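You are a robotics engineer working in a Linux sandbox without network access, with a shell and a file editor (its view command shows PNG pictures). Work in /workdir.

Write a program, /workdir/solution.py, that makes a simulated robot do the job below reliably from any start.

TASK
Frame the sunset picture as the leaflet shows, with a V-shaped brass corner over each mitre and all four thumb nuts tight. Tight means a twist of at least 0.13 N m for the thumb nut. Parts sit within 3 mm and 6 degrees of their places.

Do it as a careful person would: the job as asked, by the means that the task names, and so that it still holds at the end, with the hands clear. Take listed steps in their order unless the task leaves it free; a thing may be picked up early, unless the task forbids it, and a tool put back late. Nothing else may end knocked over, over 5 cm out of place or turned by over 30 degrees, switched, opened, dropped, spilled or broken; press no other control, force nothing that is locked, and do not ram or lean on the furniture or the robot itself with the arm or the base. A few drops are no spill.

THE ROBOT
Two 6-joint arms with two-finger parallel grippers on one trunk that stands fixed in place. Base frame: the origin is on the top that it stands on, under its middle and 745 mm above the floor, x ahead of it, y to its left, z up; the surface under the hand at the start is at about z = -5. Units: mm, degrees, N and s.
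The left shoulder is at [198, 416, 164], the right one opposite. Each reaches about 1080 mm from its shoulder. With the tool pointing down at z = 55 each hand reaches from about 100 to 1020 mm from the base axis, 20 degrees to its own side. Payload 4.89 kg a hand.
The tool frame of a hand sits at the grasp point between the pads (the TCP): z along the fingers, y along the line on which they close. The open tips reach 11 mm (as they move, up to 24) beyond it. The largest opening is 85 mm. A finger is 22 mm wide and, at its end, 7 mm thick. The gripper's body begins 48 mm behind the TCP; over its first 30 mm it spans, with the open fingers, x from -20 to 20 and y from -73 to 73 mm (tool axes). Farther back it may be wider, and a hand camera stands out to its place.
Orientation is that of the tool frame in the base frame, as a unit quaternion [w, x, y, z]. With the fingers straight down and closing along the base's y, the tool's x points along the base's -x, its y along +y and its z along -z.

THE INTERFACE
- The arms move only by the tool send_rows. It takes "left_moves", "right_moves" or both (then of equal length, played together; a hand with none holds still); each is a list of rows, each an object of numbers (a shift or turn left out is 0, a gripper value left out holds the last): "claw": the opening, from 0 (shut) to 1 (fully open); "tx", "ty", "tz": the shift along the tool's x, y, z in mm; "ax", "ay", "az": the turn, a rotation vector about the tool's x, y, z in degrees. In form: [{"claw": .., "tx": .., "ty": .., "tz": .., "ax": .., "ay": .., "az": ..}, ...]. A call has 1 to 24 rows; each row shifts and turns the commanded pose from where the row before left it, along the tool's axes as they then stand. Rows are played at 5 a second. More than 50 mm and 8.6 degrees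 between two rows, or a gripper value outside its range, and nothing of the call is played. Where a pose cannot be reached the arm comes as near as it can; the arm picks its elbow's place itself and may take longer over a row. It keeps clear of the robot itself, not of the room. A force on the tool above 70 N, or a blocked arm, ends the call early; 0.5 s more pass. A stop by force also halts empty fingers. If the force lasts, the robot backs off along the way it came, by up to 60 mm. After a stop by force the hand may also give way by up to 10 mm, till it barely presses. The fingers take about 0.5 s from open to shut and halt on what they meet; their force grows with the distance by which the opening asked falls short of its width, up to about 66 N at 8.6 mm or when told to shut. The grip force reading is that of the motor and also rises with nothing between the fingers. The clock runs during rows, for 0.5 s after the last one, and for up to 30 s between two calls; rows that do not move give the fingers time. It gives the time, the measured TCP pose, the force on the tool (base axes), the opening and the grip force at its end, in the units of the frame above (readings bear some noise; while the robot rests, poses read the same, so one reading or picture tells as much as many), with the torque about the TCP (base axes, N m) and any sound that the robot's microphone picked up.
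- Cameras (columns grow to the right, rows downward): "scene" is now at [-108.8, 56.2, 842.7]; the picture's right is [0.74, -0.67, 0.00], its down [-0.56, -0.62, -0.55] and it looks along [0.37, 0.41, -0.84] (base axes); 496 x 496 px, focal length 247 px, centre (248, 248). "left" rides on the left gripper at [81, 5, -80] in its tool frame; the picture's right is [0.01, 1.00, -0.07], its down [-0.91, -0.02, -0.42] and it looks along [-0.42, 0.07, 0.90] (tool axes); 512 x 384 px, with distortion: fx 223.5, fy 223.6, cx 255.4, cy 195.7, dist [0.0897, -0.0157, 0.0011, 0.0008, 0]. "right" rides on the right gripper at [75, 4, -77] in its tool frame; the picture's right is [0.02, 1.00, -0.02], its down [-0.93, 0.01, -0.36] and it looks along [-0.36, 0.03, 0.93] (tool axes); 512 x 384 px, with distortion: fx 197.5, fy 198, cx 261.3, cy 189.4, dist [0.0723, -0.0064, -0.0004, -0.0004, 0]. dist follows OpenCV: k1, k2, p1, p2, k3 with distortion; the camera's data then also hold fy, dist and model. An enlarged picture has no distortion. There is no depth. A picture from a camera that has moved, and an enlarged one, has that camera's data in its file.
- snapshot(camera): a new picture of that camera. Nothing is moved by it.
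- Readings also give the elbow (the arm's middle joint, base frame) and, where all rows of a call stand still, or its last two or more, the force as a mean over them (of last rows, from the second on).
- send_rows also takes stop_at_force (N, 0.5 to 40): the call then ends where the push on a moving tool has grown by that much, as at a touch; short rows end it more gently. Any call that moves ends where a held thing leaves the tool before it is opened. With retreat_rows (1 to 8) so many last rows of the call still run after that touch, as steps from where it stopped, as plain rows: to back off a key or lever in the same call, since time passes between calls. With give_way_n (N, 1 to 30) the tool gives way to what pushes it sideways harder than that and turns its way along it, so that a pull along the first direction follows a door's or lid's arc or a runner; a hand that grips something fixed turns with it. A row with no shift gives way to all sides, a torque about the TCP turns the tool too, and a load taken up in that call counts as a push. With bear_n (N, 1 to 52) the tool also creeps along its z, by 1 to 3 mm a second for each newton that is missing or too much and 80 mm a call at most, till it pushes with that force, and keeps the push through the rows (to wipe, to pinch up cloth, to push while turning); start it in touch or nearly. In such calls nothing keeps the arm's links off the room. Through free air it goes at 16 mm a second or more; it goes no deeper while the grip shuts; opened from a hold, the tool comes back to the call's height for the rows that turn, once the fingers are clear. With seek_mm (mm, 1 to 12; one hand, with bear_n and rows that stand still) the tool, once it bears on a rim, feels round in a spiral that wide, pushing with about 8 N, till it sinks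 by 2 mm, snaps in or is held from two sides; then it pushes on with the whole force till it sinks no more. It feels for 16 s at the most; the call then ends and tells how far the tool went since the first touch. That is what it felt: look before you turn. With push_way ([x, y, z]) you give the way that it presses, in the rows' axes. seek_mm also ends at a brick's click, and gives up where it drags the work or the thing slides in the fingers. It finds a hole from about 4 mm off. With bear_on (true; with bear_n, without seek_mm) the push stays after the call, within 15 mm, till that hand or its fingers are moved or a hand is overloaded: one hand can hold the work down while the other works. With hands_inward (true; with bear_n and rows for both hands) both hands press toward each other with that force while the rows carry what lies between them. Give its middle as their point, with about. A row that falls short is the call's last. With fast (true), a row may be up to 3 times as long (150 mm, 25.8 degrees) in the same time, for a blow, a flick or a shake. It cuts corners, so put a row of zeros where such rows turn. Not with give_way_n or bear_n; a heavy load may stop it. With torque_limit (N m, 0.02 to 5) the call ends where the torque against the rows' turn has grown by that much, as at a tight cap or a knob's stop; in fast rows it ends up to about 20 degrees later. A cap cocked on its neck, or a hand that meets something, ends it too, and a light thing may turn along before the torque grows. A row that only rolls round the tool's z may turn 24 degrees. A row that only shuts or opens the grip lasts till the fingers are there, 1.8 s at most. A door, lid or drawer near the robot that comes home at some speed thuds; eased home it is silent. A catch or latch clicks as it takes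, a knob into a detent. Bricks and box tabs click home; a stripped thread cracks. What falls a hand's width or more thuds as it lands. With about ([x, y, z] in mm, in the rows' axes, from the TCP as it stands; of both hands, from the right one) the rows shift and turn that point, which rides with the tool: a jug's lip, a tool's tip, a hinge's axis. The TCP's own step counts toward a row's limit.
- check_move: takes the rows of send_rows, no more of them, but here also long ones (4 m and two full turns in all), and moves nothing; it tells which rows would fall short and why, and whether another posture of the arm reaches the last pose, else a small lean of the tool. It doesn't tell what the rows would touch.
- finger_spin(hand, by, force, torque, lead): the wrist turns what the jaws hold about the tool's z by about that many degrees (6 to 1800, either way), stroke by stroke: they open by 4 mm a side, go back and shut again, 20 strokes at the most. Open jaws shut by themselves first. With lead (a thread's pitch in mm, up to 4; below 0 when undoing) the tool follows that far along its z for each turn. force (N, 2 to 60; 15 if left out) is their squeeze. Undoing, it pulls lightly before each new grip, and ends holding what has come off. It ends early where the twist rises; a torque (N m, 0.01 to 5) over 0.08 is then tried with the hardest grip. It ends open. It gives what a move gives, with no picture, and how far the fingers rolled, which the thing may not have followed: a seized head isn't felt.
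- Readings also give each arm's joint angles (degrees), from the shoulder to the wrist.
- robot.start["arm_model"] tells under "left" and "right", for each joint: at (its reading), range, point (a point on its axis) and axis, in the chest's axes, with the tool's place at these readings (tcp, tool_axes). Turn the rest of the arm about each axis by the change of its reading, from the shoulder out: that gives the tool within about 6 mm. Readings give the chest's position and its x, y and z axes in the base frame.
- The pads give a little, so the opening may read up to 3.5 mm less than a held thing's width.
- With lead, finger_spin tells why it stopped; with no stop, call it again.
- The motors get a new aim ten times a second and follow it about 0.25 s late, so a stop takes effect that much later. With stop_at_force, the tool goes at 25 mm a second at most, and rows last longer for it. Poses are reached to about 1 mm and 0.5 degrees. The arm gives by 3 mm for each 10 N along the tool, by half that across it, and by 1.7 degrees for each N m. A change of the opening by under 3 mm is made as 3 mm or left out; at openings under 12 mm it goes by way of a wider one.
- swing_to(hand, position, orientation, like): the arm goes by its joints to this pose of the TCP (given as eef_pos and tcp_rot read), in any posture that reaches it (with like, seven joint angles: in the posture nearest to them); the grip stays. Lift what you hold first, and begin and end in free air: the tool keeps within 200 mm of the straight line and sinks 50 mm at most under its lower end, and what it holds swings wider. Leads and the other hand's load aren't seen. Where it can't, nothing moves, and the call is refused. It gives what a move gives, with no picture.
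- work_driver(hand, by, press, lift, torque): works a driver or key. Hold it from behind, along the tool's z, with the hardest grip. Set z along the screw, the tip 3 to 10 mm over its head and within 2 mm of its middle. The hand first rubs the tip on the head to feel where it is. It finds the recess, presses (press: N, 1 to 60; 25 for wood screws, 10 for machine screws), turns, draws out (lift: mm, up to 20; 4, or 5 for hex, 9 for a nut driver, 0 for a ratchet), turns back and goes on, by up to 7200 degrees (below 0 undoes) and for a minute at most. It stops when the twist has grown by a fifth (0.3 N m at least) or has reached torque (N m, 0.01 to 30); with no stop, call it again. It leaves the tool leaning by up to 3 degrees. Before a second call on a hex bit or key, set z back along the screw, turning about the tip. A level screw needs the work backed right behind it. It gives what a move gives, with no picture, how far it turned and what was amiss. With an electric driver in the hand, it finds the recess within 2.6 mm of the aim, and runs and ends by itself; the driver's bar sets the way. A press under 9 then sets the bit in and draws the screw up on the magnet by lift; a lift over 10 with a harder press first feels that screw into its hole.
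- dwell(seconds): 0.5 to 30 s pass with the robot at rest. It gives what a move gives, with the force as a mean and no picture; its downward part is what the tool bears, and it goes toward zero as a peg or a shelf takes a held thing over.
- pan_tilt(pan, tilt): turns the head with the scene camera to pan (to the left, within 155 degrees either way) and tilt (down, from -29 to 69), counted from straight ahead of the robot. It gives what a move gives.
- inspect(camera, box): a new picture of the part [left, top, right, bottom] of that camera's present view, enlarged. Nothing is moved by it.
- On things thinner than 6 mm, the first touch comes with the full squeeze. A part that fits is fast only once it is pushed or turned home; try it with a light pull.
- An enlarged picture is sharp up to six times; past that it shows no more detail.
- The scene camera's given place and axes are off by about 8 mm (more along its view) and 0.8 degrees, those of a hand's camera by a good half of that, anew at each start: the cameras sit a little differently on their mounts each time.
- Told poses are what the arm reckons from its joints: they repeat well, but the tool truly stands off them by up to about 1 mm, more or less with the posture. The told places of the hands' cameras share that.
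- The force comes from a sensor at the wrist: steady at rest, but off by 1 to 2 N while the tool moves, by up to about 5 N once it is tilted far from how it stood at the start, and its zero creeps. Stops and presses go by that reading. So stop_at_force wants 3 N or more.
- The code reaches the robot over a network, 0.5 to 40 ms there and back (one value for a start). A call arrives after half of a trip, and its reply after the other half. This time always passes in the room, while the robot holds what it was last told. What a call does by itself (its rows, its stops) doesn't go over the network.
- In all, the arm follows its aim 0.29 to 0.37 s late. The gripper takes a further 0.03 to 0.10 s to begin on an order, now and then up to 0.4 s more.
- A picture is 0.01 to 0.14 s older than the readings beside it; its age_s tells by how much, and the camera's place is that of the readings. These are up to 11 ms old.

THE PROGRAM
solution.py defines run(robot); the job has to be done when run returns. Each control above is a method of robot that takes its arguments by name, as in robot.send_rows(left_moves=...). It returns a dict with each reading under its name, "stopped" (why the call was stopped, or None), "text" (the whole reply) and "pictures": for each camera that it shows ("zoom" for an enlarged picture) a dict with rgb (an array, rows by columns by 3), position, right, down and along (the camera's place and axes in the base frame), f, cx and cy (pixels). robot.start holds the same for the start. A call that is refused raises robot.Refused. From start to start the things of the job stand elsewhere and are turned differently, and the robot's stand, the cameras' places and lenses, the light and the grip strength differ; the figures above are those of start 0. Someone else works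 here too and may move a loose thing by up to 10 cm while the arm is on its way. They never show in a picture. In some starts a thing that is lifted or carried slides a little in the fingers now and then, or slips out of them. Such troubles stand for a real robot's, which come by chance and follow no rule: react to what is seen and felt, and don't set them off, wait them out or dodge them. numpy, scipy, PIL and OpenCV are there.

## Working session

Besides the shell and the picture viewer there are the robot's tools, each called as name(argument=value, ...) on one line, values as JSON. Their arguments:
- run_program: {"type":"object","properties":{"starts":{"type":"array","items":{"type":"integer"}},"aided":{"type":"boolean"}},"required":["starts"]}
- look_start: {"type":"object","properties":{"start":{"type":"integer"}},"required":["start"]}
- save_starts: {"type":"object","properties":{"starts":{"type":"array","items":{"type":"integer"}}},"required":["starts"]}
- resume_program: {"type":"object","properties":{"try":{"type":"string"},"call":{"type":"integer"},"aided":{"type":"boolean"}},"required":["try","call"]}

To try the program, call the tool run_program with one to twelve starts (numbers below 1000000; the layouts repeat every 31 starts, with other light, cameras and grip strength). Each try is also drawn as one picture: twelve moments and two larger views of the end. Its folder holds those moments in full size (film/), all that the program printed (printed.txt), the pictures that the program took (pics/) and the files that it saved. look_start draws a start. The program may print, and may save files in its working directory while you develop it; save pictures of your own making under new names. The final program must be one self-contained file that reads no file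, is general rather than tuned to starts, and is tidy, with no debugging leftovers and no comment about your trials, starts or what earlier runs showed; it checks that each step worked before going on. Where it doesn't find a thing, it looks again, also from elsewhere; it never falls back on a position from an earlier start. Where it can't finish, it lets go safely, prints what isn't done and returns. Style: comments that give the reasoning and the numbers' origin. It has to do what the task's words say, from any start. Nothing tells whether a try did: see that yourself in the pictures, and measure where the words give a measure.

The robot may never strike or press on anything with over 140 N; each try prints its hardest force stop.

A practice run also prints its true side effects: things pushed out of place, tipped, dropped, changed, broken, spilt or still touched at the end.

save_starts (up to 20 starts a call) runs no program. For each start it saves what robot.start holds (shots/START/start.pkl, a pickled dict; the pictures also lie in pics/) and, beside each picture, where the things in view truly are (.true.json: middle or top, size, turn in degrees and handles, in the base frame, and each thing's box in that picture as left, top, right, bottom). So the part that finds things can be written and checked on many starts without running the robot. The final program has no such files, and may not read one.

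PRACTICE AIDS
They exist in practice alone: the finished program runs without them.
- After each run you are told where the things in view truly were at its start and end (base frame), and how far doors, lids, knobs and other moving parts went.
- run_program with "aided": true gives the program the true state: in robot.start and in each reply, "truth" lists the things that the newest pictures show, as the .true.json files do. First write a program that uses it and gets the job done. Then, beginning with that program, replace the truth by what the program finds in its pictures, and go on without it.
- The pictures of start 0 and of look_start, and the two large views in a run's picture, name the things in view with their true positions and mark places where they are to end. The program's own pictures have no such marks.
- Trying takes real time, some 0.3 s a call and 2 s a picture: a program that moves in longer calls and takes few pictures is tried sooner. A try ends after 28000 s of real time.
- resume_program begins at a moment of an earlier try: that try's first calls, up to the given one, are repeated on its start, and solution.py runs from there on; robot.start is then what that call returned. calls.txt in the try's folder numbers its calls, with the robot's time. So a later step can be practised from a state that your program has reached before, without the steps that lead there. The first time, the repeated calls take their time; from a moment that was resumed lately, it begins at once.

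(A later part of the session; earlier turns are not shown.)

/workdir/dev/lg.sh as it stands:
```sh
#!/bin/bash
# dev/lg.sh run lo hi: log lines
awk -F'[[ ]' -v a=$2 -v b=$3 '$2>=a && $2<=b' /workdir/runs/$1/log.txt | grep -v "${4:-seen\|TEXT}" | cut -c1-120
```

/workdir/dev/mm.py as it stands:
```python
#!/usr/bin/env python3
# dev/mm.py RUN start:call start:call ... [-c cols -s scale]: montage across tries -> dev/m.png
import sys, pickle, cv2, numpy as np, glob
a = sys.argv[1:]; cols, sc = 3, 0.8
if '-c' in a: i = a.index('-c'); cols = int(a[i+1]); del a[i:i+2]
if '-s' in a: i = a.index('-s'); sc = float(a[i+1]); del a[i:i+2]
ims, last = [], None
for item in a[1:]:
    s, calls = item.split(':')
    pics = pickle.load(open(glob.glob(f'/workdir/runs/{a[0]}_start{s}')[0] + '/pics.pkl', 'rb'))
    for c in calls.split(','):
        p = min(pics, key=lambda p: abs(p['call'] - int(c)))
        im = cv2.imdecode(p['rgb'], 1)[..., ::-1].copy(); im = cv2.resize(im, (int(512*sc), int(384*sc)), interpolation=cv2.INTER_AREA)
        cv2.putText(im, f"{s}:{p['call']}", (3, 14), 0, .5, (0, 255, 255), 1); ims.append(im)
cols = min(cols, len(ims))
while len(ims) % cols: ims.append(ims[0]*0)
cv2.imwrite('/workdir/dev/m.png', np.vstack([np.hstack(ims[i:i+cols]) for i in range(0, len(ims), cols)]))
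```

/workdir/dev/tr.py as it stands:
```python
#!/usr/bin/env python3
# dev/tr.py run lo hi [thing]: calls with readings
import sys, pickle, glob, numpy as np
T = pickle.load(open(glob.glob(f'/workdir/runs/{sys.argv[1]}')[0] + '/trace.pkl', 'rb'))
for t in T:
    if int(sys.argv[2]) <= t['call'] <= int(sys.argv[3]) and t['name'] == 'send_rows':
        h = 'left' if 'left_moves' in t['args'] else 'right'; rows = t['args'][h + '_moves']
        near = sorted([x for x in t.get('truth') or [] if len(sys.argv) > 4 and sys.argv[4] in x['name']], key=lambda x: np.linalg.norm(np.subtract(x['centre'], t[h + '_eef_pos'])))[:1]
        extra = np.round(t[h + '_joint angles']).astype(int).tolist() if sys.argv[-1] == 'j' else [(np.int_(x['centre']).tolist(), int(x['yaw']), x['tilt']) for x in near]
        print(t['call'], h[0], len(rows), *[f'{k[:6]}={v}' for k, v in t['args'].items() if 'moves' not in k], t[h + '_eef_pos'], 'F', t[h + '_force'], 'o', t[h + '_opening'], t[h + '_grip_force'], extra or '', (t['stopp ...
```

run_program(starts=[420,425,426,427,428,429,430,431,432,433], aided=true)

```text
start 420: the program ran to its end; ended at 1314 s after 853 calls; force stops 0; side effects: none; picture: runs/054_start420/film.png
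truly, at the start (base frame, mm): frame back panel middle [313.0, 172.0, 16.0], turned 177.0 degrees; sunset picture middle [291.0, 562.0, 70.0], turned -180.0 degrees; black spacer middle [225.0, 409.0, 5.0], turned -82.0 degrees; cream window mount middle [403.0, 405.0, 7.0], turned -88.0 degrees; clear pane middle [291.0, 605.0, 70.0], turned -180.0 degrees; long frame rail middle [237.0, -35.0, 4.0], turned 7.0 degrees; short frame rail middle [174.0, -164.0, 4.0], turned 13.0 degrees; long frame rail middle [310.0, -91.0, 4.0], turned 11.0 degrees; short frame rail middle [289.0, -202.0, 4.0], turned 5.0 degrees; brass corner middle [126.0, -273.0, 7.0], turned -76.0 degrees; brass corner middle [204.0, -270.0, 7.0], turned -90.0 degrees; brass corner middle [286.0, -267.0, 7.0], turned -81.0 degrees; brass corner middle [362.0, -267.0, 7.0], turned -81.0 degrees; thumb nut middle [370.0, -15.0, 0.0], turned 164.0 degrees; thumb nut middle [448.0, 51.0, 0.0], turned 3.0 degrees; thumb nut middle [431.0, 12.0, 0.0], turned 79.0 degrees
truly, at the end (base frame, mm): frame back panel middle [313.0, 171.0, 16.0], turned 176.0 degrees; sunset picture middle [313.0, 172.0, 8.0], turned 176.0 degrees; cream window mount middle [313.0, 171.0, 15.0], turned -4.0 degrees; clear pane middle [313.0, 171.0, 18.0], turned -4.0 degrees; long frame rail middle [308.0, 95.0, 17.0], turned -4.0 degrees; short frame rail middle [214.0, 178.0, 17.0], turned -94.0 degrees; long frame rail middle [318.0, 248.0, 17.0], turned 176.0 degrees; short frame rail middle [413.0, 164.0, 17.0], turned 86.0 degrees; brass corner middle [229.0, 119.0, 29.0], turned -4.0 degrees; brass corner middle [389.0, 109.0, 29.0], turned 86.0 degrees; brass corner middle [237.0, 233.0, 29.0], turned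 -94.0 degrees; brass corner middle [397.0, 223.0, 29.0], turned 176.0 degrees; thumb nut middle [405.0, 92.0, 37.0], turned -87.0 degrees; thumb nut middle [221.0, 251.0, 37.0], turned -135.0 degrees; thumb nut middle [211.0, 105.0, 37.0], turned -35.0 degrees; thumb nut middle [415.0, 238.0, 37.0], turned -135.0 degrees
[258] Trouble with a long rail: the long rail has moved.
end step 19 sim 1314 real 2125 cpu 88

start 425: the program ran to its end; ended at 1352 s after 846 calls; force stops 0; side effects: none; picture: runs/054_start425/film.png
truly, at the start (base frame, mm): frame back panel middle [280.0, 15.0, 16.0], turned -179.0 degrees; sunset picture middle [257.0, 512.0, 75.0], turned 6.0 degrees; black spacer middle [422.0, 334.0, 0.0], turned -89.0 degrees; cream window mount middle [222.0, 320.0, 5.0], turned -86.0 degrees; long frame rail middle [327.0, -125.0, 2.0], turned 4.0 degrees; short frame rail middle [46.0, -231.0, 2.0], turned 112.0 degrees; long frame rail middle [350.0, -180.0, 2.0], turned -1.0 degrees; short frame rail middle [338.0, -293.0, 2.0], turned 3.0 degrees; brass corner middle [370.0, -393.0, 5.0], turned 106.0 degrees; brass corner middle [451.0, -370.0, 5.0], turned 110.0 degrees; brass corner middle [531.0, -339.0, 5.0], turned 95.0 degrees; brass corner middle [606.0, -320.0, 5.0], turned -70.0 degrees; thumb nut middle [431.0, -55.0, -2.0], turned 30.0 degrees; thumb nut middle [480.0, -136.0, -2.0], turned -96.0 degrees; thumb nut middle [468.0, -306.0, -2.0], turned 7.0 degrees; framing leaflet middle [630.0, -57.0, 122.0], turned -87.0 degrees
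truly, at the end (base frame, mm): frame back panel middle [280.0, 17.0, 16.0], turned 180.0 degrees; sunset picture middle [280.0, 18.0, 6.0], turned 180.0 degrees; cream window mount middle [279.0, 18.0, 15.0], turned 0.0 degrees; clear pane middle [280.0, 17.0, 18.0], turned 180.0 degrees; long frame rail middle [280.0, 102.0, 16.0], turned 180.0 degrees; short frame rail middle [170.0, 17.0, 16.0], turned -90.0 degrees; long frame rail middle [280.0, -67.0, 16.0], turned 0.0 degrees; short frame rail middle [390.0, 17.0, 16.0], turned 90.0 degrees; brass corner middle [190.0, 80.0, 30.0], turned -90.0 degrees; brass corner middle [369.0, -46.0, 30.0], turned 90.0 degrees; brass corner middle [369.0, 80.0, 30.0], turned -179.0 degrees; brass corner middle [191.0, -46.0, 30.0], turned 0.0 degrees; thumb nut middle [387.0, -64.0, 39.0], turned 106.0 degrees; thumb nut middle [173.0, -63.0, 39.0], turned 178.0 degrees; thumb nut middle [173.0, 99.0, 39.0], turned 78.0 degrees; thumb nut middle [387.0, 98.0, 39.0], turned -174.0 degrees
truly, parts that move: light switch rocker turns from -7 (shut) to 7 (open) degrees: 7 at the start, 7 to 7 on the way, 7 at the end
[465] Trouble with a brass corner: the corner is not where it seemed to be.
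end step 19 sim 1352 real 2077 cpu 83

start 426: the program ran to its end; ended at 2002 s after 1211 calls; force stops 0; side effects: none; picture: runs/054_start426/film.png
truly, at the start (base frame, mm): frame back panel middle [330.0, 78.0, 23.0], turned -85.0 degrees; black spacer middle [266.0, 336.0, 8.0], turned -88.0 degrees; cream window mount middle [462.0, 354.0, 12.0], turned -87.0 degrees; long frame rail middle [350.0, -81.0, 10.0], turned 8.0 degrees; short frame rail middle [279.0, -200.0, 10.0], turned -7.0 degrees; long frame rail middle [11.0, -214.0, 10.0], turned 53.0 degrees; short frame rail middle [280.0, -248.0, 10.0], turned -5.0 degrees; brass corner middle [267.0, -353.0, 13.0], turned -87.0 degrees; brass corner middle [351.0, -352.0, 13.0], turned -93.0 degrees; brass corner middle [426.0, -349.0, 13.0], turned 71.0 degrees; thumb nut middle [486.0, 34.0, 6.0], turned -98.0 degrees; thumb nut middle [478.0, 155.0, 6.0], turned 127.0 degrees; thumb nut middle [401.0, -176.0, 6.0], turned -168.0 degrees; framing leaflet middle [615.0, -36.0, 135.0], turned -94.0 degrees; corner rest middle [307.0, -352.0, 5.0], turned -89.0 degrees
truly, at the end (base frame, mm): frame back panel middle [338.0, 79.0, 23.0], turned -85.0 degrees; sunset picture middle [338.0, 79.0, 14.0], turned 95.0 degrees; cream window mount middle [338.0, 79.0, 22.0], turned -85.0 degrees; clear pane middle [338.0, 79.0, 25.0], turned 95.0 degrees; long frame rail middle [260.0, 71.0, 23.0], turned -84.0 degrees; short frame rail middle [348.0, -23.0, 23.0], turned 6.0 degrees; long frame rail middle [416.0, 87.0, 23.0], turned 96.0 degrees; short frame rail middle [329.0, 182.0, 23.0], turned -175.0 degrees; brass corner middle [271.0, 156.0, 36.0], turned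 -85.0 degrees; brass corner middle [288.0, -9.0, 36.0], turned 5.0 degrees; brass corner middle [388.0, 168.0, 36.0], turned -174.0 degrees; brass corner middle [404.0, 3.0, 36.0], turned 96.0 degrees; thumb nut middle [423.0, -13.0, 44.0], turned -59.0 degrees; thumb nut middle [272.0, -27.0, 44.0], turned 176.0 degrees; thumb nut middle [404.0, 186.0, 44.0], turned 176.0 degrees
[178] Trouble with the window mount: the left arm: stopped in row 11 (left hand): the held thing left the tool; the commanded pose is now the measured one.
[201] Trouble with the window mount: the fingers met something beside the mount.
[282] Trouble with a long rail: the left arm: stopped in row 17 (left hand): the held thing left the tool; the commanded pose is now the measured one.
[339] Trouble with a long rail: the right arm: stopped in row 5 (right hand): the held thing left the tool; the commanded pose is now the measured one.
[365] Trouble with a long rail: the right arm: stopped in row 6 (right hand): the held thing left the tool; the commanded pose is now the measured one.
[561] Trouble with a long rail: the left arm: stopped in row 11 (left hand): the held thing left the tool; the commanded pose is now the measured one.
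end step 19 sim 2002 real 2766 cpu 242

start 427: the program ran to its end; ended at 1417 s after 894 calls; force stops 0; side effects: none; picture: runs/054_start427/film.png
truly, at the start (base frame, mm): frame back panel middle [304.0, 164.0, 26.0], turned -85.0 degrees; sunset picture middle [285.0, 586.0, 87.0], turned 4.0 degrees; black spacer middle [234.0, 440.0, 9.0], turned -89.0 degrees; cream window mount middle [422.0, 441.0, 13.0], turned -88.0 degrees; long frame rail middle [337.0, 1.0, 12.0], turned 2.0 degrees; short frame rail middle [290.0, -116.0, 12.0], turned -3.0 degrees; long frame rail middle [352.0, -43.0, 12.0], turned 3.0 degrees; short frame rail middle [511.0, -136.0, 12.0], turned -180.0 degrees; brass corner middle [387.0, -226.0, 15.0], turned -106.0 degrees; brass corner middle [464.0, -226.0, 15.0], turned 73.0 degrees; brass corner middle [543.0, -237.0, 15.0], turned -89.0 degrees; brass corner middle [612.0, -240.0, 15.0], turned 57.0 degrees; thumb nut middle [447.0, 290.0, 7.0], turned -67.0 degrees; thumb nut middle [479.0, 89.0, 7.0], turned -120.0 degrees; thumb nut middle [503.0, 34.0, 7.0], turned 71.0 degrees; corner rest middle [505.0, -236.0, 6.0], turned -94.0 degrees
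truly, at the end (base frame, mm): frame back panel middle [302.0, 162.0, 26.0], turned -86.0 degrees; sunset picture middle [302.0, 162.0, 16.0], turned -86.0 degrees; cream window mount middle [302.0, 162.0, 25.0], turned -86.0 degrees; clear pane middle [302.0, 162.0, 28.0], turned -86.0 degrees; long frame rail middle [215.0, 156.0, 26.0], turned -86.0 degrees; short frame rail middle [310.0, 49.0, 26.0], turned 4.0 degrees; long frame rail middle [389.0, 169.0, 26.0], turned 94.0 degrees; short frame rail middle [294.0, 276.0, 26.0], turned -176.0 degrees; brass corner middle [374.0, 75.0, 40.0], turned 94.0 degrees; brass corner middle [244.0, 66.0, 40.0], turned 4.0 degrees; brass corner middle [360.0, 259.0, 40.0], turned -176.0 degrees; brass corner middle [231.0, 250.0, 40.0], turned -85.0 degrees; thumb nut middle [226.0, 46.0, 49.0], turned 56.0 degrees; thumb nut middle [377.0, 279.0, 49.0], turned 30.0 degrees; thumb nut middle [394.0, 58.0, 49.0], turned -141.0 degrees; thumb nut middle [210.0, 267.0, 49.0], turned -52.0 degrees
[291] Trouble with a short rail: the left arm: stopped in row 5 (left hand): the held thing left the tool; the commanded pose is now the measured one.
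end step 19 sim 1418 real 1978 cpu 106

start 428: the program ran to its end; ended at 1487 s after 918 calls; force stops 0; side effects: none; picture: runs/054_start428/film.png
truly, at the start (base frame, mm): frame back panel middle [232.0, -16.0, 24.0], turned -93.0 degrees; sunset picture middle [303.0, 415.0, 81.0], turned 180.0 degrees; black spacer middle [241.0, 271.0, 13.0], turned -87.0 degrees; cream window mount middle [421.0, 260.0, 12.0], turned -98.0 degrees; clear pane middle [304.0, 460.0, 81.0], turned 180.0 degrees; long frame rail middle [313.0, -176.0, 10.0], turned 6.0 degrees; short frame rail middle [405.0, -310.0, 10.0], turned 15.0 degrees; long frame rail middle [371.0, -223.0, 10.0], turned 3.0 degrees; short frame rail middle [6.0, -170.0, 10.0], turned -93.0 degrees; brass corner middle [339.0, -396.0, 13.0], turned 71.0 degrees; brass corner middle [416.0, -406.0, 13.0], turned 68.0 degrees; thumb nut middle [457.0, 76.0, 6.0], turned 15.0 degrees; thumb nut middle [394.0, 120.0, 6.0], turned 53.0 degrees; thumb nut middle [450.0, -117.0, 6.0], turned -2.0 degrees; thumb nut middle [517.0, 214.0, 6.0], turned 78.0 degrees; framing leaflet middle [616.0, -75.0, 129.0], turned -92.0 degrees
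truly, at the end (base frame, mm): frame back panel middle [228.0, -17.0, 24.0], turned -94.0 degrees; sunset picture middle [227.0, -17.0, 15.0], turned -94.0 degrees; cream window mount middle [227.0, -17.0, 23.0], turned -94.0 degrees; clear pane middle [228.0, -17.0, 26.0], turned 86.0 degrees; long frame rail middle [146.0, -11.0, 24.0], turned -94.0 degrees; short frame rail middle [236.0, 90.0, 24.0], turned 176.0 degrees; long frame rail middle [309.0, -23.0, 24.0], turned 86.0 degrees; short frame rail middle [220.0, -124.0, 24.0], turned -4.0 degrees; brass corner middle [161.0, -99.0, 37.0], turned -4.0 degrees; brass corner middle [173.0, 73.0, 37.0], turned -95.0 degrees; brass corner middle [295.0, 64.0, 37.0], turned 176.0 degrees; brass corner middle [282.0, -107.0, 37.0], turned 86.0 degrees; thumb nut middle [314.0, 81.0, 46.0], turned 67.0 degrees; thumb nut middle [157.0, 93.0, 46.0], turned 94.0 degrees; thumb nut middle [298.0, -127.0, 46.0], turned -22.0 degrees; thumb nut middle [141.0, -115.0, 46.0], turned 117.0 degrees
truly, parts that move: door lever turns from 0 (shut) to 40 (open) degrees: -0 at the start, -0 to -0 on the way, -0 at the end
[333] Trouble with a short rail: the left arm: stopped in row 12 (left hand): the held thing left the tool; the commanded pose is now the measured one.
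[362] Trouble with a short rail: the left arm: stopped in row 24 (left hand): the held thing left the tool; the commanded pose is now the measured one.
[819] Trouble with a thumb nut: the nut has moved.
end step 19 sim 1487 real 2205 cpu 117

start 429: the program ran to its end; ended at 1149 s after 557 calls; force stops 0; side effects: none; picture: runs/054_start429/film.png
truly, at the start (base frame, mm): frame back panel middle [221.0, 141.0, 19.0], turned 178.0 degrees; sunset picture middle [385.0, 528.0, 74.0], turned -5.0 degrees; black spacer middle [297.0, 370.0, 11.0], turned -93.0 degrees; cream window mount middle [480.0, 345.0, 8.0], turned -100.0 degrees; long frame rail middle [292.0, -255.0, 6.0], turned -12.0 degrees; short frame rail middle [339.0, -146.0, 6.0], turned -6.0 degrees; long frame rail middle [267.0, -84.0, 6.0], turned -10.0 degrees; short frame rail middle [255.0, -22.0, 6.0], turned 5.0 degrees; brass corner middle [179.0, -346.0, 9.0], turned -105.0 degrees; brass corner middle [267.0, -347.0, 9.0], turned -105.0 degrees; brass corner middle [345.0, -349.0, 9.0], turned 107.0 degrees; brass corner middle [427.0, -342.0, 9.0], turned -64.0 degrees; thumb nut middle [384.0, 175.0, 2.0], turned 18.0 degrees; thumb nut middle [463.0, -20.0, 2.0], turned 177.0 degrees; thumb nut middle [512.0, 100.0, 2.0], turned 119.0 degrees; thumb nut middle [445.0, -260.0, 2.0], turned -12.0 degrees
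truly, at the end (base frame, mm): frame back panel middle [222.0, 142.0, 19.0], turned 178.0 degrees; sunset picture middle [222.0, 143.0, 10.0], turned 178.0 degrees; cream window mount middle [222.0, 142.0, 18.0], turned -2.0 degrees; clear pane middle [222.0, 143.0, 21.0], turned -2.0 degrees; long frame rail middle [219.0, 64.0, 20.0], turned -2.0 degrees; short frame rail middle [331.0, -47.0, 3.0], turned -10.0 degrees; long frame rail middle [225.0, 221.0, 20.0], turned 178.0 degrees; short frame rail middle [119.0, 146.0, 20.0], turned -92.0 degrees; brass corner middle [345.0, -349.0, 9.0], turned 107.0 degrees; thumb nut middle [384.0, 175.0, 2.0], turned 18.0 degrees; thumb nut middle [463.0, -20.0, 2.0], turned 177.0 degrees; thumb nut middle [512.0, 100.0, 2.0], turned 119.0 degrees; thumb nut middle [445.0, -260.0, 2.0], turned -12.0 degrees
truly, parts that move: light switch rocker turns from -7 (shut) to 7 (open) degrees: 7 at the start, 7 to 7 on the way, 7 at the end; door lever turns from 0 (shut) to 40 (open) degrees: -0 at the start, -0 to -0 on the way, -0 at the end
[315] Trouble with a short rail: the short rail has moved.
[323] Trouble with a short rail: the short rail is not where it seemed to be.
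[356] Trouble with a short rail: the short rail is not where it seemed to be.
[391] Trouble with a short rail: the short rail is not where it seemed to be.
[426] Trouble with a short rail: the short rail is not where it seemed to be.
[461] Trouble with a short rail: the short rail is not where it seemed to be.
[489] Trouble with a short rail: no short rail is in sight.
[521] Trouble with a short rail: the short rail is not where it seemed to be.
[549] Trouble with a short rail: no short rail is in sight.
[550] NOT DONE from step 10
end step 10 sim 1149 real 1349 cpu 276

start 430: the program ran to its end; ended at 1298 s after 856 calls; force stops 0; side effects: none; picture: runs/054_start430/film.png
truly, at the start (base frame, mm): frame back panel middle [340.0, 141.0, 24.0], turned -92.0 degrees; sunset picture middle [375.0, 596.0, 86.0], turned -5.0 degrees; black spacer middle [305.0, 403.0, 13.0], turned -93.0 degrees; cream window mount middle [495.0, 402.0, 12.0], turned -90.0 degrees; long frame rail middle [339.0, -29.0, 10.0], turned -6.0 degrees; short frame rail middle [307.0, -150.0, 10.0], turned -10.0 degrees; long frame rail middle [329.0, -95.0, 10.0], turned -7.0 degrees; short frame rail middle [47.0, -178.0, 10.0], turned 61.0 degrees; brass corner middle [198.0, -243.0, 12.0], turned 79.0 degrees; brass corner middle [275.0, -250.0, 12.0], turned 96.0 degrees; brass corner middle [357.0, -249.0, 12.0], turned 92.0 degrees; brass corner middle [439.0, -255.0, 12.0], turned -83.0 degrees; thumb nut middle [509.0, -19.0, 5.0], turned -178.0 degrees; thumb nut middle [493.0, -53.0, 5.0], turned 61.0 degrees; thumb nut middle [487.0, -109.0, 5.0], turned -21.0 degrees; framing leaflet middle [641.0, 42.0, 133.0], turned -95.0 degrees
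truly, at the end (base frame, mm): frame back panel middle [338.0, 142.0, 24.0], turned -92.0 degrees; sunset picture middle [338.0, 142.0, 14.0], turned -92.0 degrees; cream window mount middle [339.0, 142.0, 23.0], turned -92.0 degrees; clear pane middle [338.0, 142.0, 26.0], turned 88.0 degrees; long frame rail middle [426.0, 138.0, 24.0], turned 88.0 degrees; short frame rail middle [344.0, 257.0, 24.0], turned 178.0 degrees; long frame rail middle [251.0, 146.0, 24.0], turned -93.0 degrees; short frame rail middle [334.0, 27.0, 24.0], turned -2.0 degrees; brass corner middle [400.0, 46.0, 38.0], turned 88.0 degrees; brass corner middle [277.0, 237.0, 38.0], turned -93.0 degrees; brass corner middle [269.0, 52.0, 38.0], turned -3.0 degrees; brass corner middle [408.0, 232.0, 38.0], turned 178.0 degrees; thumb nut middle [427.0, 250.0, 48.0], turned 135.0 degrees; thumb nut middle [249.0, 34.0, 48.0], turned -88.0 degrees; thumb nut middle [418.0, 27.0, 48.0], turned 76.0 degrees
truly, parts that move: door lever turns from 0 (shut) to 40 (open) degrees: -0 at the start, -0 to -0 on the way, -0 at the end; light switch rocker turns from -7 (shut) to 7 (open) degrees: 7 at the start, 7 to 7 on the way, 7 at the end
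end step 19 sim 1298 real 2024 cpu 78

start 431: the program ran to its end; ended at 1476 s after 912 calls; force stops 0; side effects: none; picture: runs/054_start431/film.png
truly, at the start (base frame, mm): frame back panel middle [272.0, 236.0, 20.0], turned -11.0 degrees; sunset picture middle [382.0, 646.0, 75.0], turned -6.0 degrees; black spacer middle [344.0, 482.0, 11.0], turned -98.0 degrees; cream window mount middle [531.0, 514.0, 10.0], turned -96.0 degrees; clear pane middle [386.0, 690.0, 75.0], turned -6.0 degrees; long frame rail middle [349.0, -42.0, 7.0], turned -5.0 degrees; short frame rail middle [300.0, 87.0, 7.0], turned -13.0 degrees; long frame rail middle [352.0, 11.0, 7.0], turned -2.0 degrees; short frame rail middle [246.0, -115.0, 7.0], turned -6.0 degrees; brass corner middle [115.0, -226.0, 10.0], turned 106.0 degrees; brass corner middle [191.0, -215.0, 10.0], turned -98.0 degrees; brass corner middle [274.0, -198.0, 10.0], turned 95.0 degrees; brass corner middle [357.0, -181.0, 10.0], turned 93.0 degrees; thumb nut middle [377.0, 362.0, 3.0], turned 133.0 degrees; thumb nut middle [492.0, -23.0, 3.0], turned 60.0 degrees; thumb nut middle [438.0, 184.0, 3.0], turned -124.0 degrees
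truly, at the end (base frame, mm): frame back panel middle [241.0, 180.0, 20.0], turned 10.0 degrees; sunset picture middle [242.0, 180.0, 11.0], turned -170.0 degrees; cream window mount middle [242.0, 180.0, 19.0], turned 11.0 degrees; clear pane middle [242.0, 180.0, 22.0], turned -170.0 degrees; long frame rail middle [227.0, 258.0, 20.0], turned -170.0 degrees; short frame rail middle [344.0, 199.0, 20.0], turned 100.0 degrees; long frame rail middle [255.0, 102.0, 20.0], turned 11.0 degrees; short frame rail middle [140.0, 161.0, 20.0], turned -80.0 degrees; brass corner middle [170.0, 106.0, 33.0], turned 10.0 degrees; brass corner middle [334.0, 137.0, 33.0], turned 101.0 degrees; brass corner middle [312.0, 254.0, 33.0], turned -170.0 degrees; brass corner middle [148.0, 223.0, 33.0], turned -79.0 degrees; thumb nut middle [354.0, 123.0, 41.0], turned 45.0 degrees; thumb nut middle [326.0, 273.0, 41.0], turned -82.0 degrees; thumb nut middle [129.0, 236.0, 41.0], turned 83.0 degrees
truly, parts that move: light switch rocker turns from -7 (shut) to 7 (open) degrees: 7 at the start, 7 to 7 on the way, 7 at the end; door lever turns from 0 (shut) to 40 (open) degrees: -0 at the start, -0 to -0 on the way, -0 at the end
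[170] Trouble with the window mount: the mount has moved.
end step 19 sim 1476 real 2321 cpu 159

start 432: the program ran to its end; ended at 1305 s after 830 calls; force stops 0; side effects: none; picture: runs/054_start432/film.png
truly, at the start (base frame, mm): frame back panel middle [242.0, 21.0, 21.0], turned 174.0 degrees; sunset picture middle [379.0, 433.0, 77.0], turned 173.0 degrees; black spacer middle [457.0, 275.0, 11.0], turned 80.0 degrees; cream window mount middle [287.0, 273.0, 10.0], turned 94.0 degrees; clear pane middle [384.0, 477.0, 77.0], turned 173.0 degrees; long frame rail middle [462.0, -493.0, 8.0], turned -22.0 degrees; short frame rail middle [334.0, -176.0, 8.0], turned 2.0 degrees; long frame rail middle [315.0, -311.0, 8.0], turned 171.0 degrees; short frame rail middle [311.0, -241.0, 8.0], turned 179.0 degrees; brass corner middle [244.0, -377.0, 10.0], turned -93.0 degrees; brass corner middle [330.0, -388.0, 10.0], turned -95.0 degrees; brass corner middle [403.0, -402.0, 10.0], turned -81.0 degrees; thumb nut middle [436.0, 19.0, 4.0], turned 106.0 degrees; thumb nut middle [482.0, 88.0, 4.0], turned 103.0 degrees; thumb nut middle [423.0, 55.0, 4.0], turned 45.0 degrees; corner rest middle [287.0, -383.0, 3.0], turned -98.0 degrees
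truly, at the end (base frame, mm): frame back panel middle [241.0, 24.0, 21.0], turned 174.0 degrees; sunset picture middle [241.0, 24.0, 12.0], turned 174.0 degrees; cream window mount middle [241.0, 25.0, 20.0], turned -7.0 degrees; clear pane middle [241.0, 25.0, 22.0], turned -7.0 degrees; long frame rail middle [233.0, -55.0, 21.0], turned -6.0 degrees; short frame rail middle [138.0, 36.0, 21.0], turned -96.0 degrees; long frame rail middle [250.0, 104.0, 21.0], turned 174.0 degrees; short frame rail middle [346.0, 13.0, 21.0], turned 84.0 degrees; brass corner middle [151.0, -26.0, 34.0], turned -6.0 degrees; brass corner middle [331.0, 74.0, 34.0], turned 174.0 degrees; brass corner middle [164.0, 93.0, 34.0], turned -96.0 degrees; brass corner middle [319.0, -44.0, 34.0], turned 84.0 degrees; thumb nut middle [351.0, 90.0, 42.0], turned -9.0 degrees; thumb nut middle [334.0, -63.0, 42.0], turned -23.0 degrees; thumb nut middle [132.0, -41.0, 42.0], turned -29.0 degrees; thumb nut middle [149.0, 112.0, 42.0], turned -78.0 degrees
truly, parts that move: light switch rocker turns from -7 (shut) to 7 (open) degrees: 7 at the start, 7 to 7 on the way, 7 at the end
[293] Trouble with a short rail: the short rail has moved.
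end step 19 sim 1305 real 1951 cpu 85

start 433: the program ran to its end; ended at 1362 s after 867 calls; force stops 0; side effects: none; picture: runs/054_start433/film.png
truly, at the start (base frame, mm): frame back panel middle [328.0, 44.0, 22.0], turned -81.0 degrees; sunset picture middle [277.0, 483.0, 78.0], turned 6.0 degrees; black spacer middle [205.0, 278.0, 13.0], turned -90.0 degrees; cream window mount middle [392.0, 315.0, 12.0], turned -100.0 degrees; long frame rail middle [371.0, -252.0, 9.0], turned 6.0 degrees; short frame rail middle [354.0, -156.0, 9.0], turned 5.0 degrees; long frame rail middle [410.0, -200.0, 9.0], turned 3.0 degrees; short frame rail middle [423.0, -327.0, 9.0], turned 1.0 degrees; brass corner middle [306.0, -396.0, 12.0], turned -79.0 degrees; brass corner middle [395.0, -400.0, 12.0], turned -83.0 degrees; brass corner middle [474.0, -391.0, 12.0], turned -88.0 degrees; thumb nut middle [451.0, 182.0, 5.0], turned 43.0 degrees; thumb nut middle [479.0, -103.0, 5.0], turned -18.0 degrees; framing leaflet middle [644.0, -9.0, 134.0], turned -84.0 degrees; folded orange t-shirt middle [422.0, -659.0, 28.0]; folded orange t-shirt middle [420.0, -650.0, 8.0]
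truly, at the end (base frame, mm): frame back panel middle [327.0, 45.0, 22.0], turned -81.0 degrees; sunset picture middle [327.0, 45.0, 13.0], turned 99.0 degrees; cream window mount middle [327.0, 45.0, 21.0], turned -81.0 degrees; clear pane middle [327.0, 45.0, 24.0], turned 99.0 degrees; long frame rail middle [406.0, 57.0, 22.0], turned 99.0 degrees; short frame rail middle [343.0, -59.0, 22.0], turned 9.0 degrees; long frame rail middle [247.0, 33.0, 22.0], turned -81.0 degrees; short frame rail middle [311.0, 149.0, 22.0], turned -171.0 degrees; brass corner middle [281.0, -48.0, 35.0], turned 9.0 degrees; brass corner middle [254.0, 119.0, 35.0], turned -81.0 degrees; brass corner middle [374.0, 138.0, 35.0], turned -171.0 degrees; brass corner middle [399.0, -29.0, 35.0], turned 99.0 degrees; thumb nut middle [235.0, 134.0, 43.0], turned 88.0 degrees; thumb nut middle [388.0, 157.0, 43.0], turned 103.0 degrees; thumb nut middle [266.0, -67.0, 43.0], turned 149.0 degrees; thumb nut middle [419.0, -44.0, 43.0], turned -22.0 degrees
truly, parts that move: door lever turns from 0 (shut) to 40 (open) degrees: -0 at the start, -0 to -0 on the way, -0 at the end
[205] Trouble with the pane: the left arm: stopped in row 5 (left hand): the held thing left the tool; the commanded pose is now the measured one.
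end step 19 sim 1362 real 2195 cpu 85
```

```bash
cd /workdir; python3 dev/ev.py 054 | cut -c1-150; dev/lg.sh 054_start429 305 400 "nut\|corner\|TEXT" | head -50; python3 dev/tr.py 054_start429 310 322 "short frame rail" | cut -c1-200
```

```text
054_start420 layout 17 good 15 off [] troubles 1 sim 1314.0
054_start425 layout 22 good 15 off [] troubles 1 sim 1351.9
054_start426 layout 23 good 15 off [] troubles 6 sim 2001.6
054_start427 layout 24 good 15 off [] troubles 1 sim 1417.5
054_start428 layout 25 good 15 off [] troubles 3 sim 1487.4
054_start429 layout 26 good 6 off ['short rail 184/98/49', 'corner 399/103/0', 'corner 419/103/0', 'corner 427/19/0'] troubles 9 sim 1148.9
054_start430 layout 27 good 15 off [] troubles 0 sim 1298.1
054_start431 layout 28 good 15 off [] troubles 1 sim 1475.6
054_start432 layout 29 good 15 off [] troubles 1 sim 1304.8
054_start433 layout 30 good 15 off [] troubles 1 sim 1362.0
[305 541s] panel [ 1.17  0.73 -0.12] 0.96
[305 541s] seat short rail [0.17 0.37 0.09] 0.55
[305 541s] Done: a short rail.
[305 541s] STEP 10 a short rail
[305 541s] plan short rail left lean 0 [12.6]
[309 546s]    seen short rail [ 339.8 -142.3   -3.6  173.4    0. ] 0.4
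[309 546s] measure short rail [-0.11  0.58  0.    0.    0.    0.56] 0.99
[309 546s] plan short rail left lean 0 [12.6]
[312 552s] measure short rail [-0.07 -0.25 -0.   -0.    0.    0.05] 1.0
[315 554s] measure short rail [-0.66  1.04  0.   -0.   -0.    0.48] 0.16
[315 554s] Trouble with a short rail: the short rail has moved.
[320 562s] panel [ 0.04 -0.19  0.03] 0.95
[320 562s] plan short rail left lean 0 [12.6]
[323 566s] Trouble with a short rail: the short rail is not where it seemed to be.
[327 572s] panel [0.04 0.08 0.02] 0.92
[350 618s]    seen short rail [334.3 -43.9  -3.6 169.    0. ] 0.07
[350 618s] plan short rail left lean 0 [12.6]
[356 650s] Trouble with a short rail: the short rail is not where it seemed to be.
[360 661s] panel [ 0.17  0.1  -0.04] 0.92
[384 701s]    seen short rail [332.4 -42.6  -3.6 169.7   0. ] 0.1
[384 701s] plan short rail left lean 0 [12.6]
[391 736s] Trouble with a short rail: the short rail is not where it seemed to be.
[395 746s] panel [ 0.19  0.1  -0.02] 0.94
310 l 17 [339.1, -146.2, 85.9] F [0.2, 0.0, -0.1] o 55.1 0.1 [([339, -146, 6], -6, 0)] 
311 l 1 [339.1, -146.1, 85.9] F [0.4, -0.1, -0.2] o 55.1 0.1 [([339, -146, 6], -6, 0)] 
313 l 2 [339.8, -145.1, 50.9] F [0.4, 0.0, 0.2] o 35.1 0.1 [([331, -87, 5], -8, 26)] 
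314 l 1 [339.8, -145.1, 51.3] F [0.2, 0.0, 0.3] o 35.1 0.0 [([331, -47, 3], -10, 49)] 
316 l 2 [339.8, -145.1, 51.3] F [0.1, 0.1, 0.2] o 35.1 0.0 [([331, -47, 3], -10, 49)] 
317 l 24 [307.4, 131.3, 239.0] F [0.7, -0.6, -0.2] o 85.3 0.1 [([119, 146, 20], -92, 0)] 
318 l 3 [287.6, 157.6, 246.2] F [0.5, -0.2, -0.1] o 85.3 0.0 [([119, 146, 20], -92, 0)] 
319 l 1 [287.7, 157.4, 246.2] F [0.2, -0.7, -0.3] o 85.3 0.2 [([119, 146, 20], -92, 0)] 
321 l 9 [404.8, -139.8, 153.9] F [0.4, 0.2, -0.2] o 85.3 0.0 [([331, -47, 3], -10, 49)] 
322 l 1 [405.0, -139.1, 154.0] F [0.1, 0.2, 0.2] o 85.3 0.0 [([331, -47, 3], -10, 49)] 
```

```bash
cd /workdir && python3 dev/mm.py 054 429:312,315,320,323,350,356 -c 3 -s 0.8
```

```text
(no output)
```

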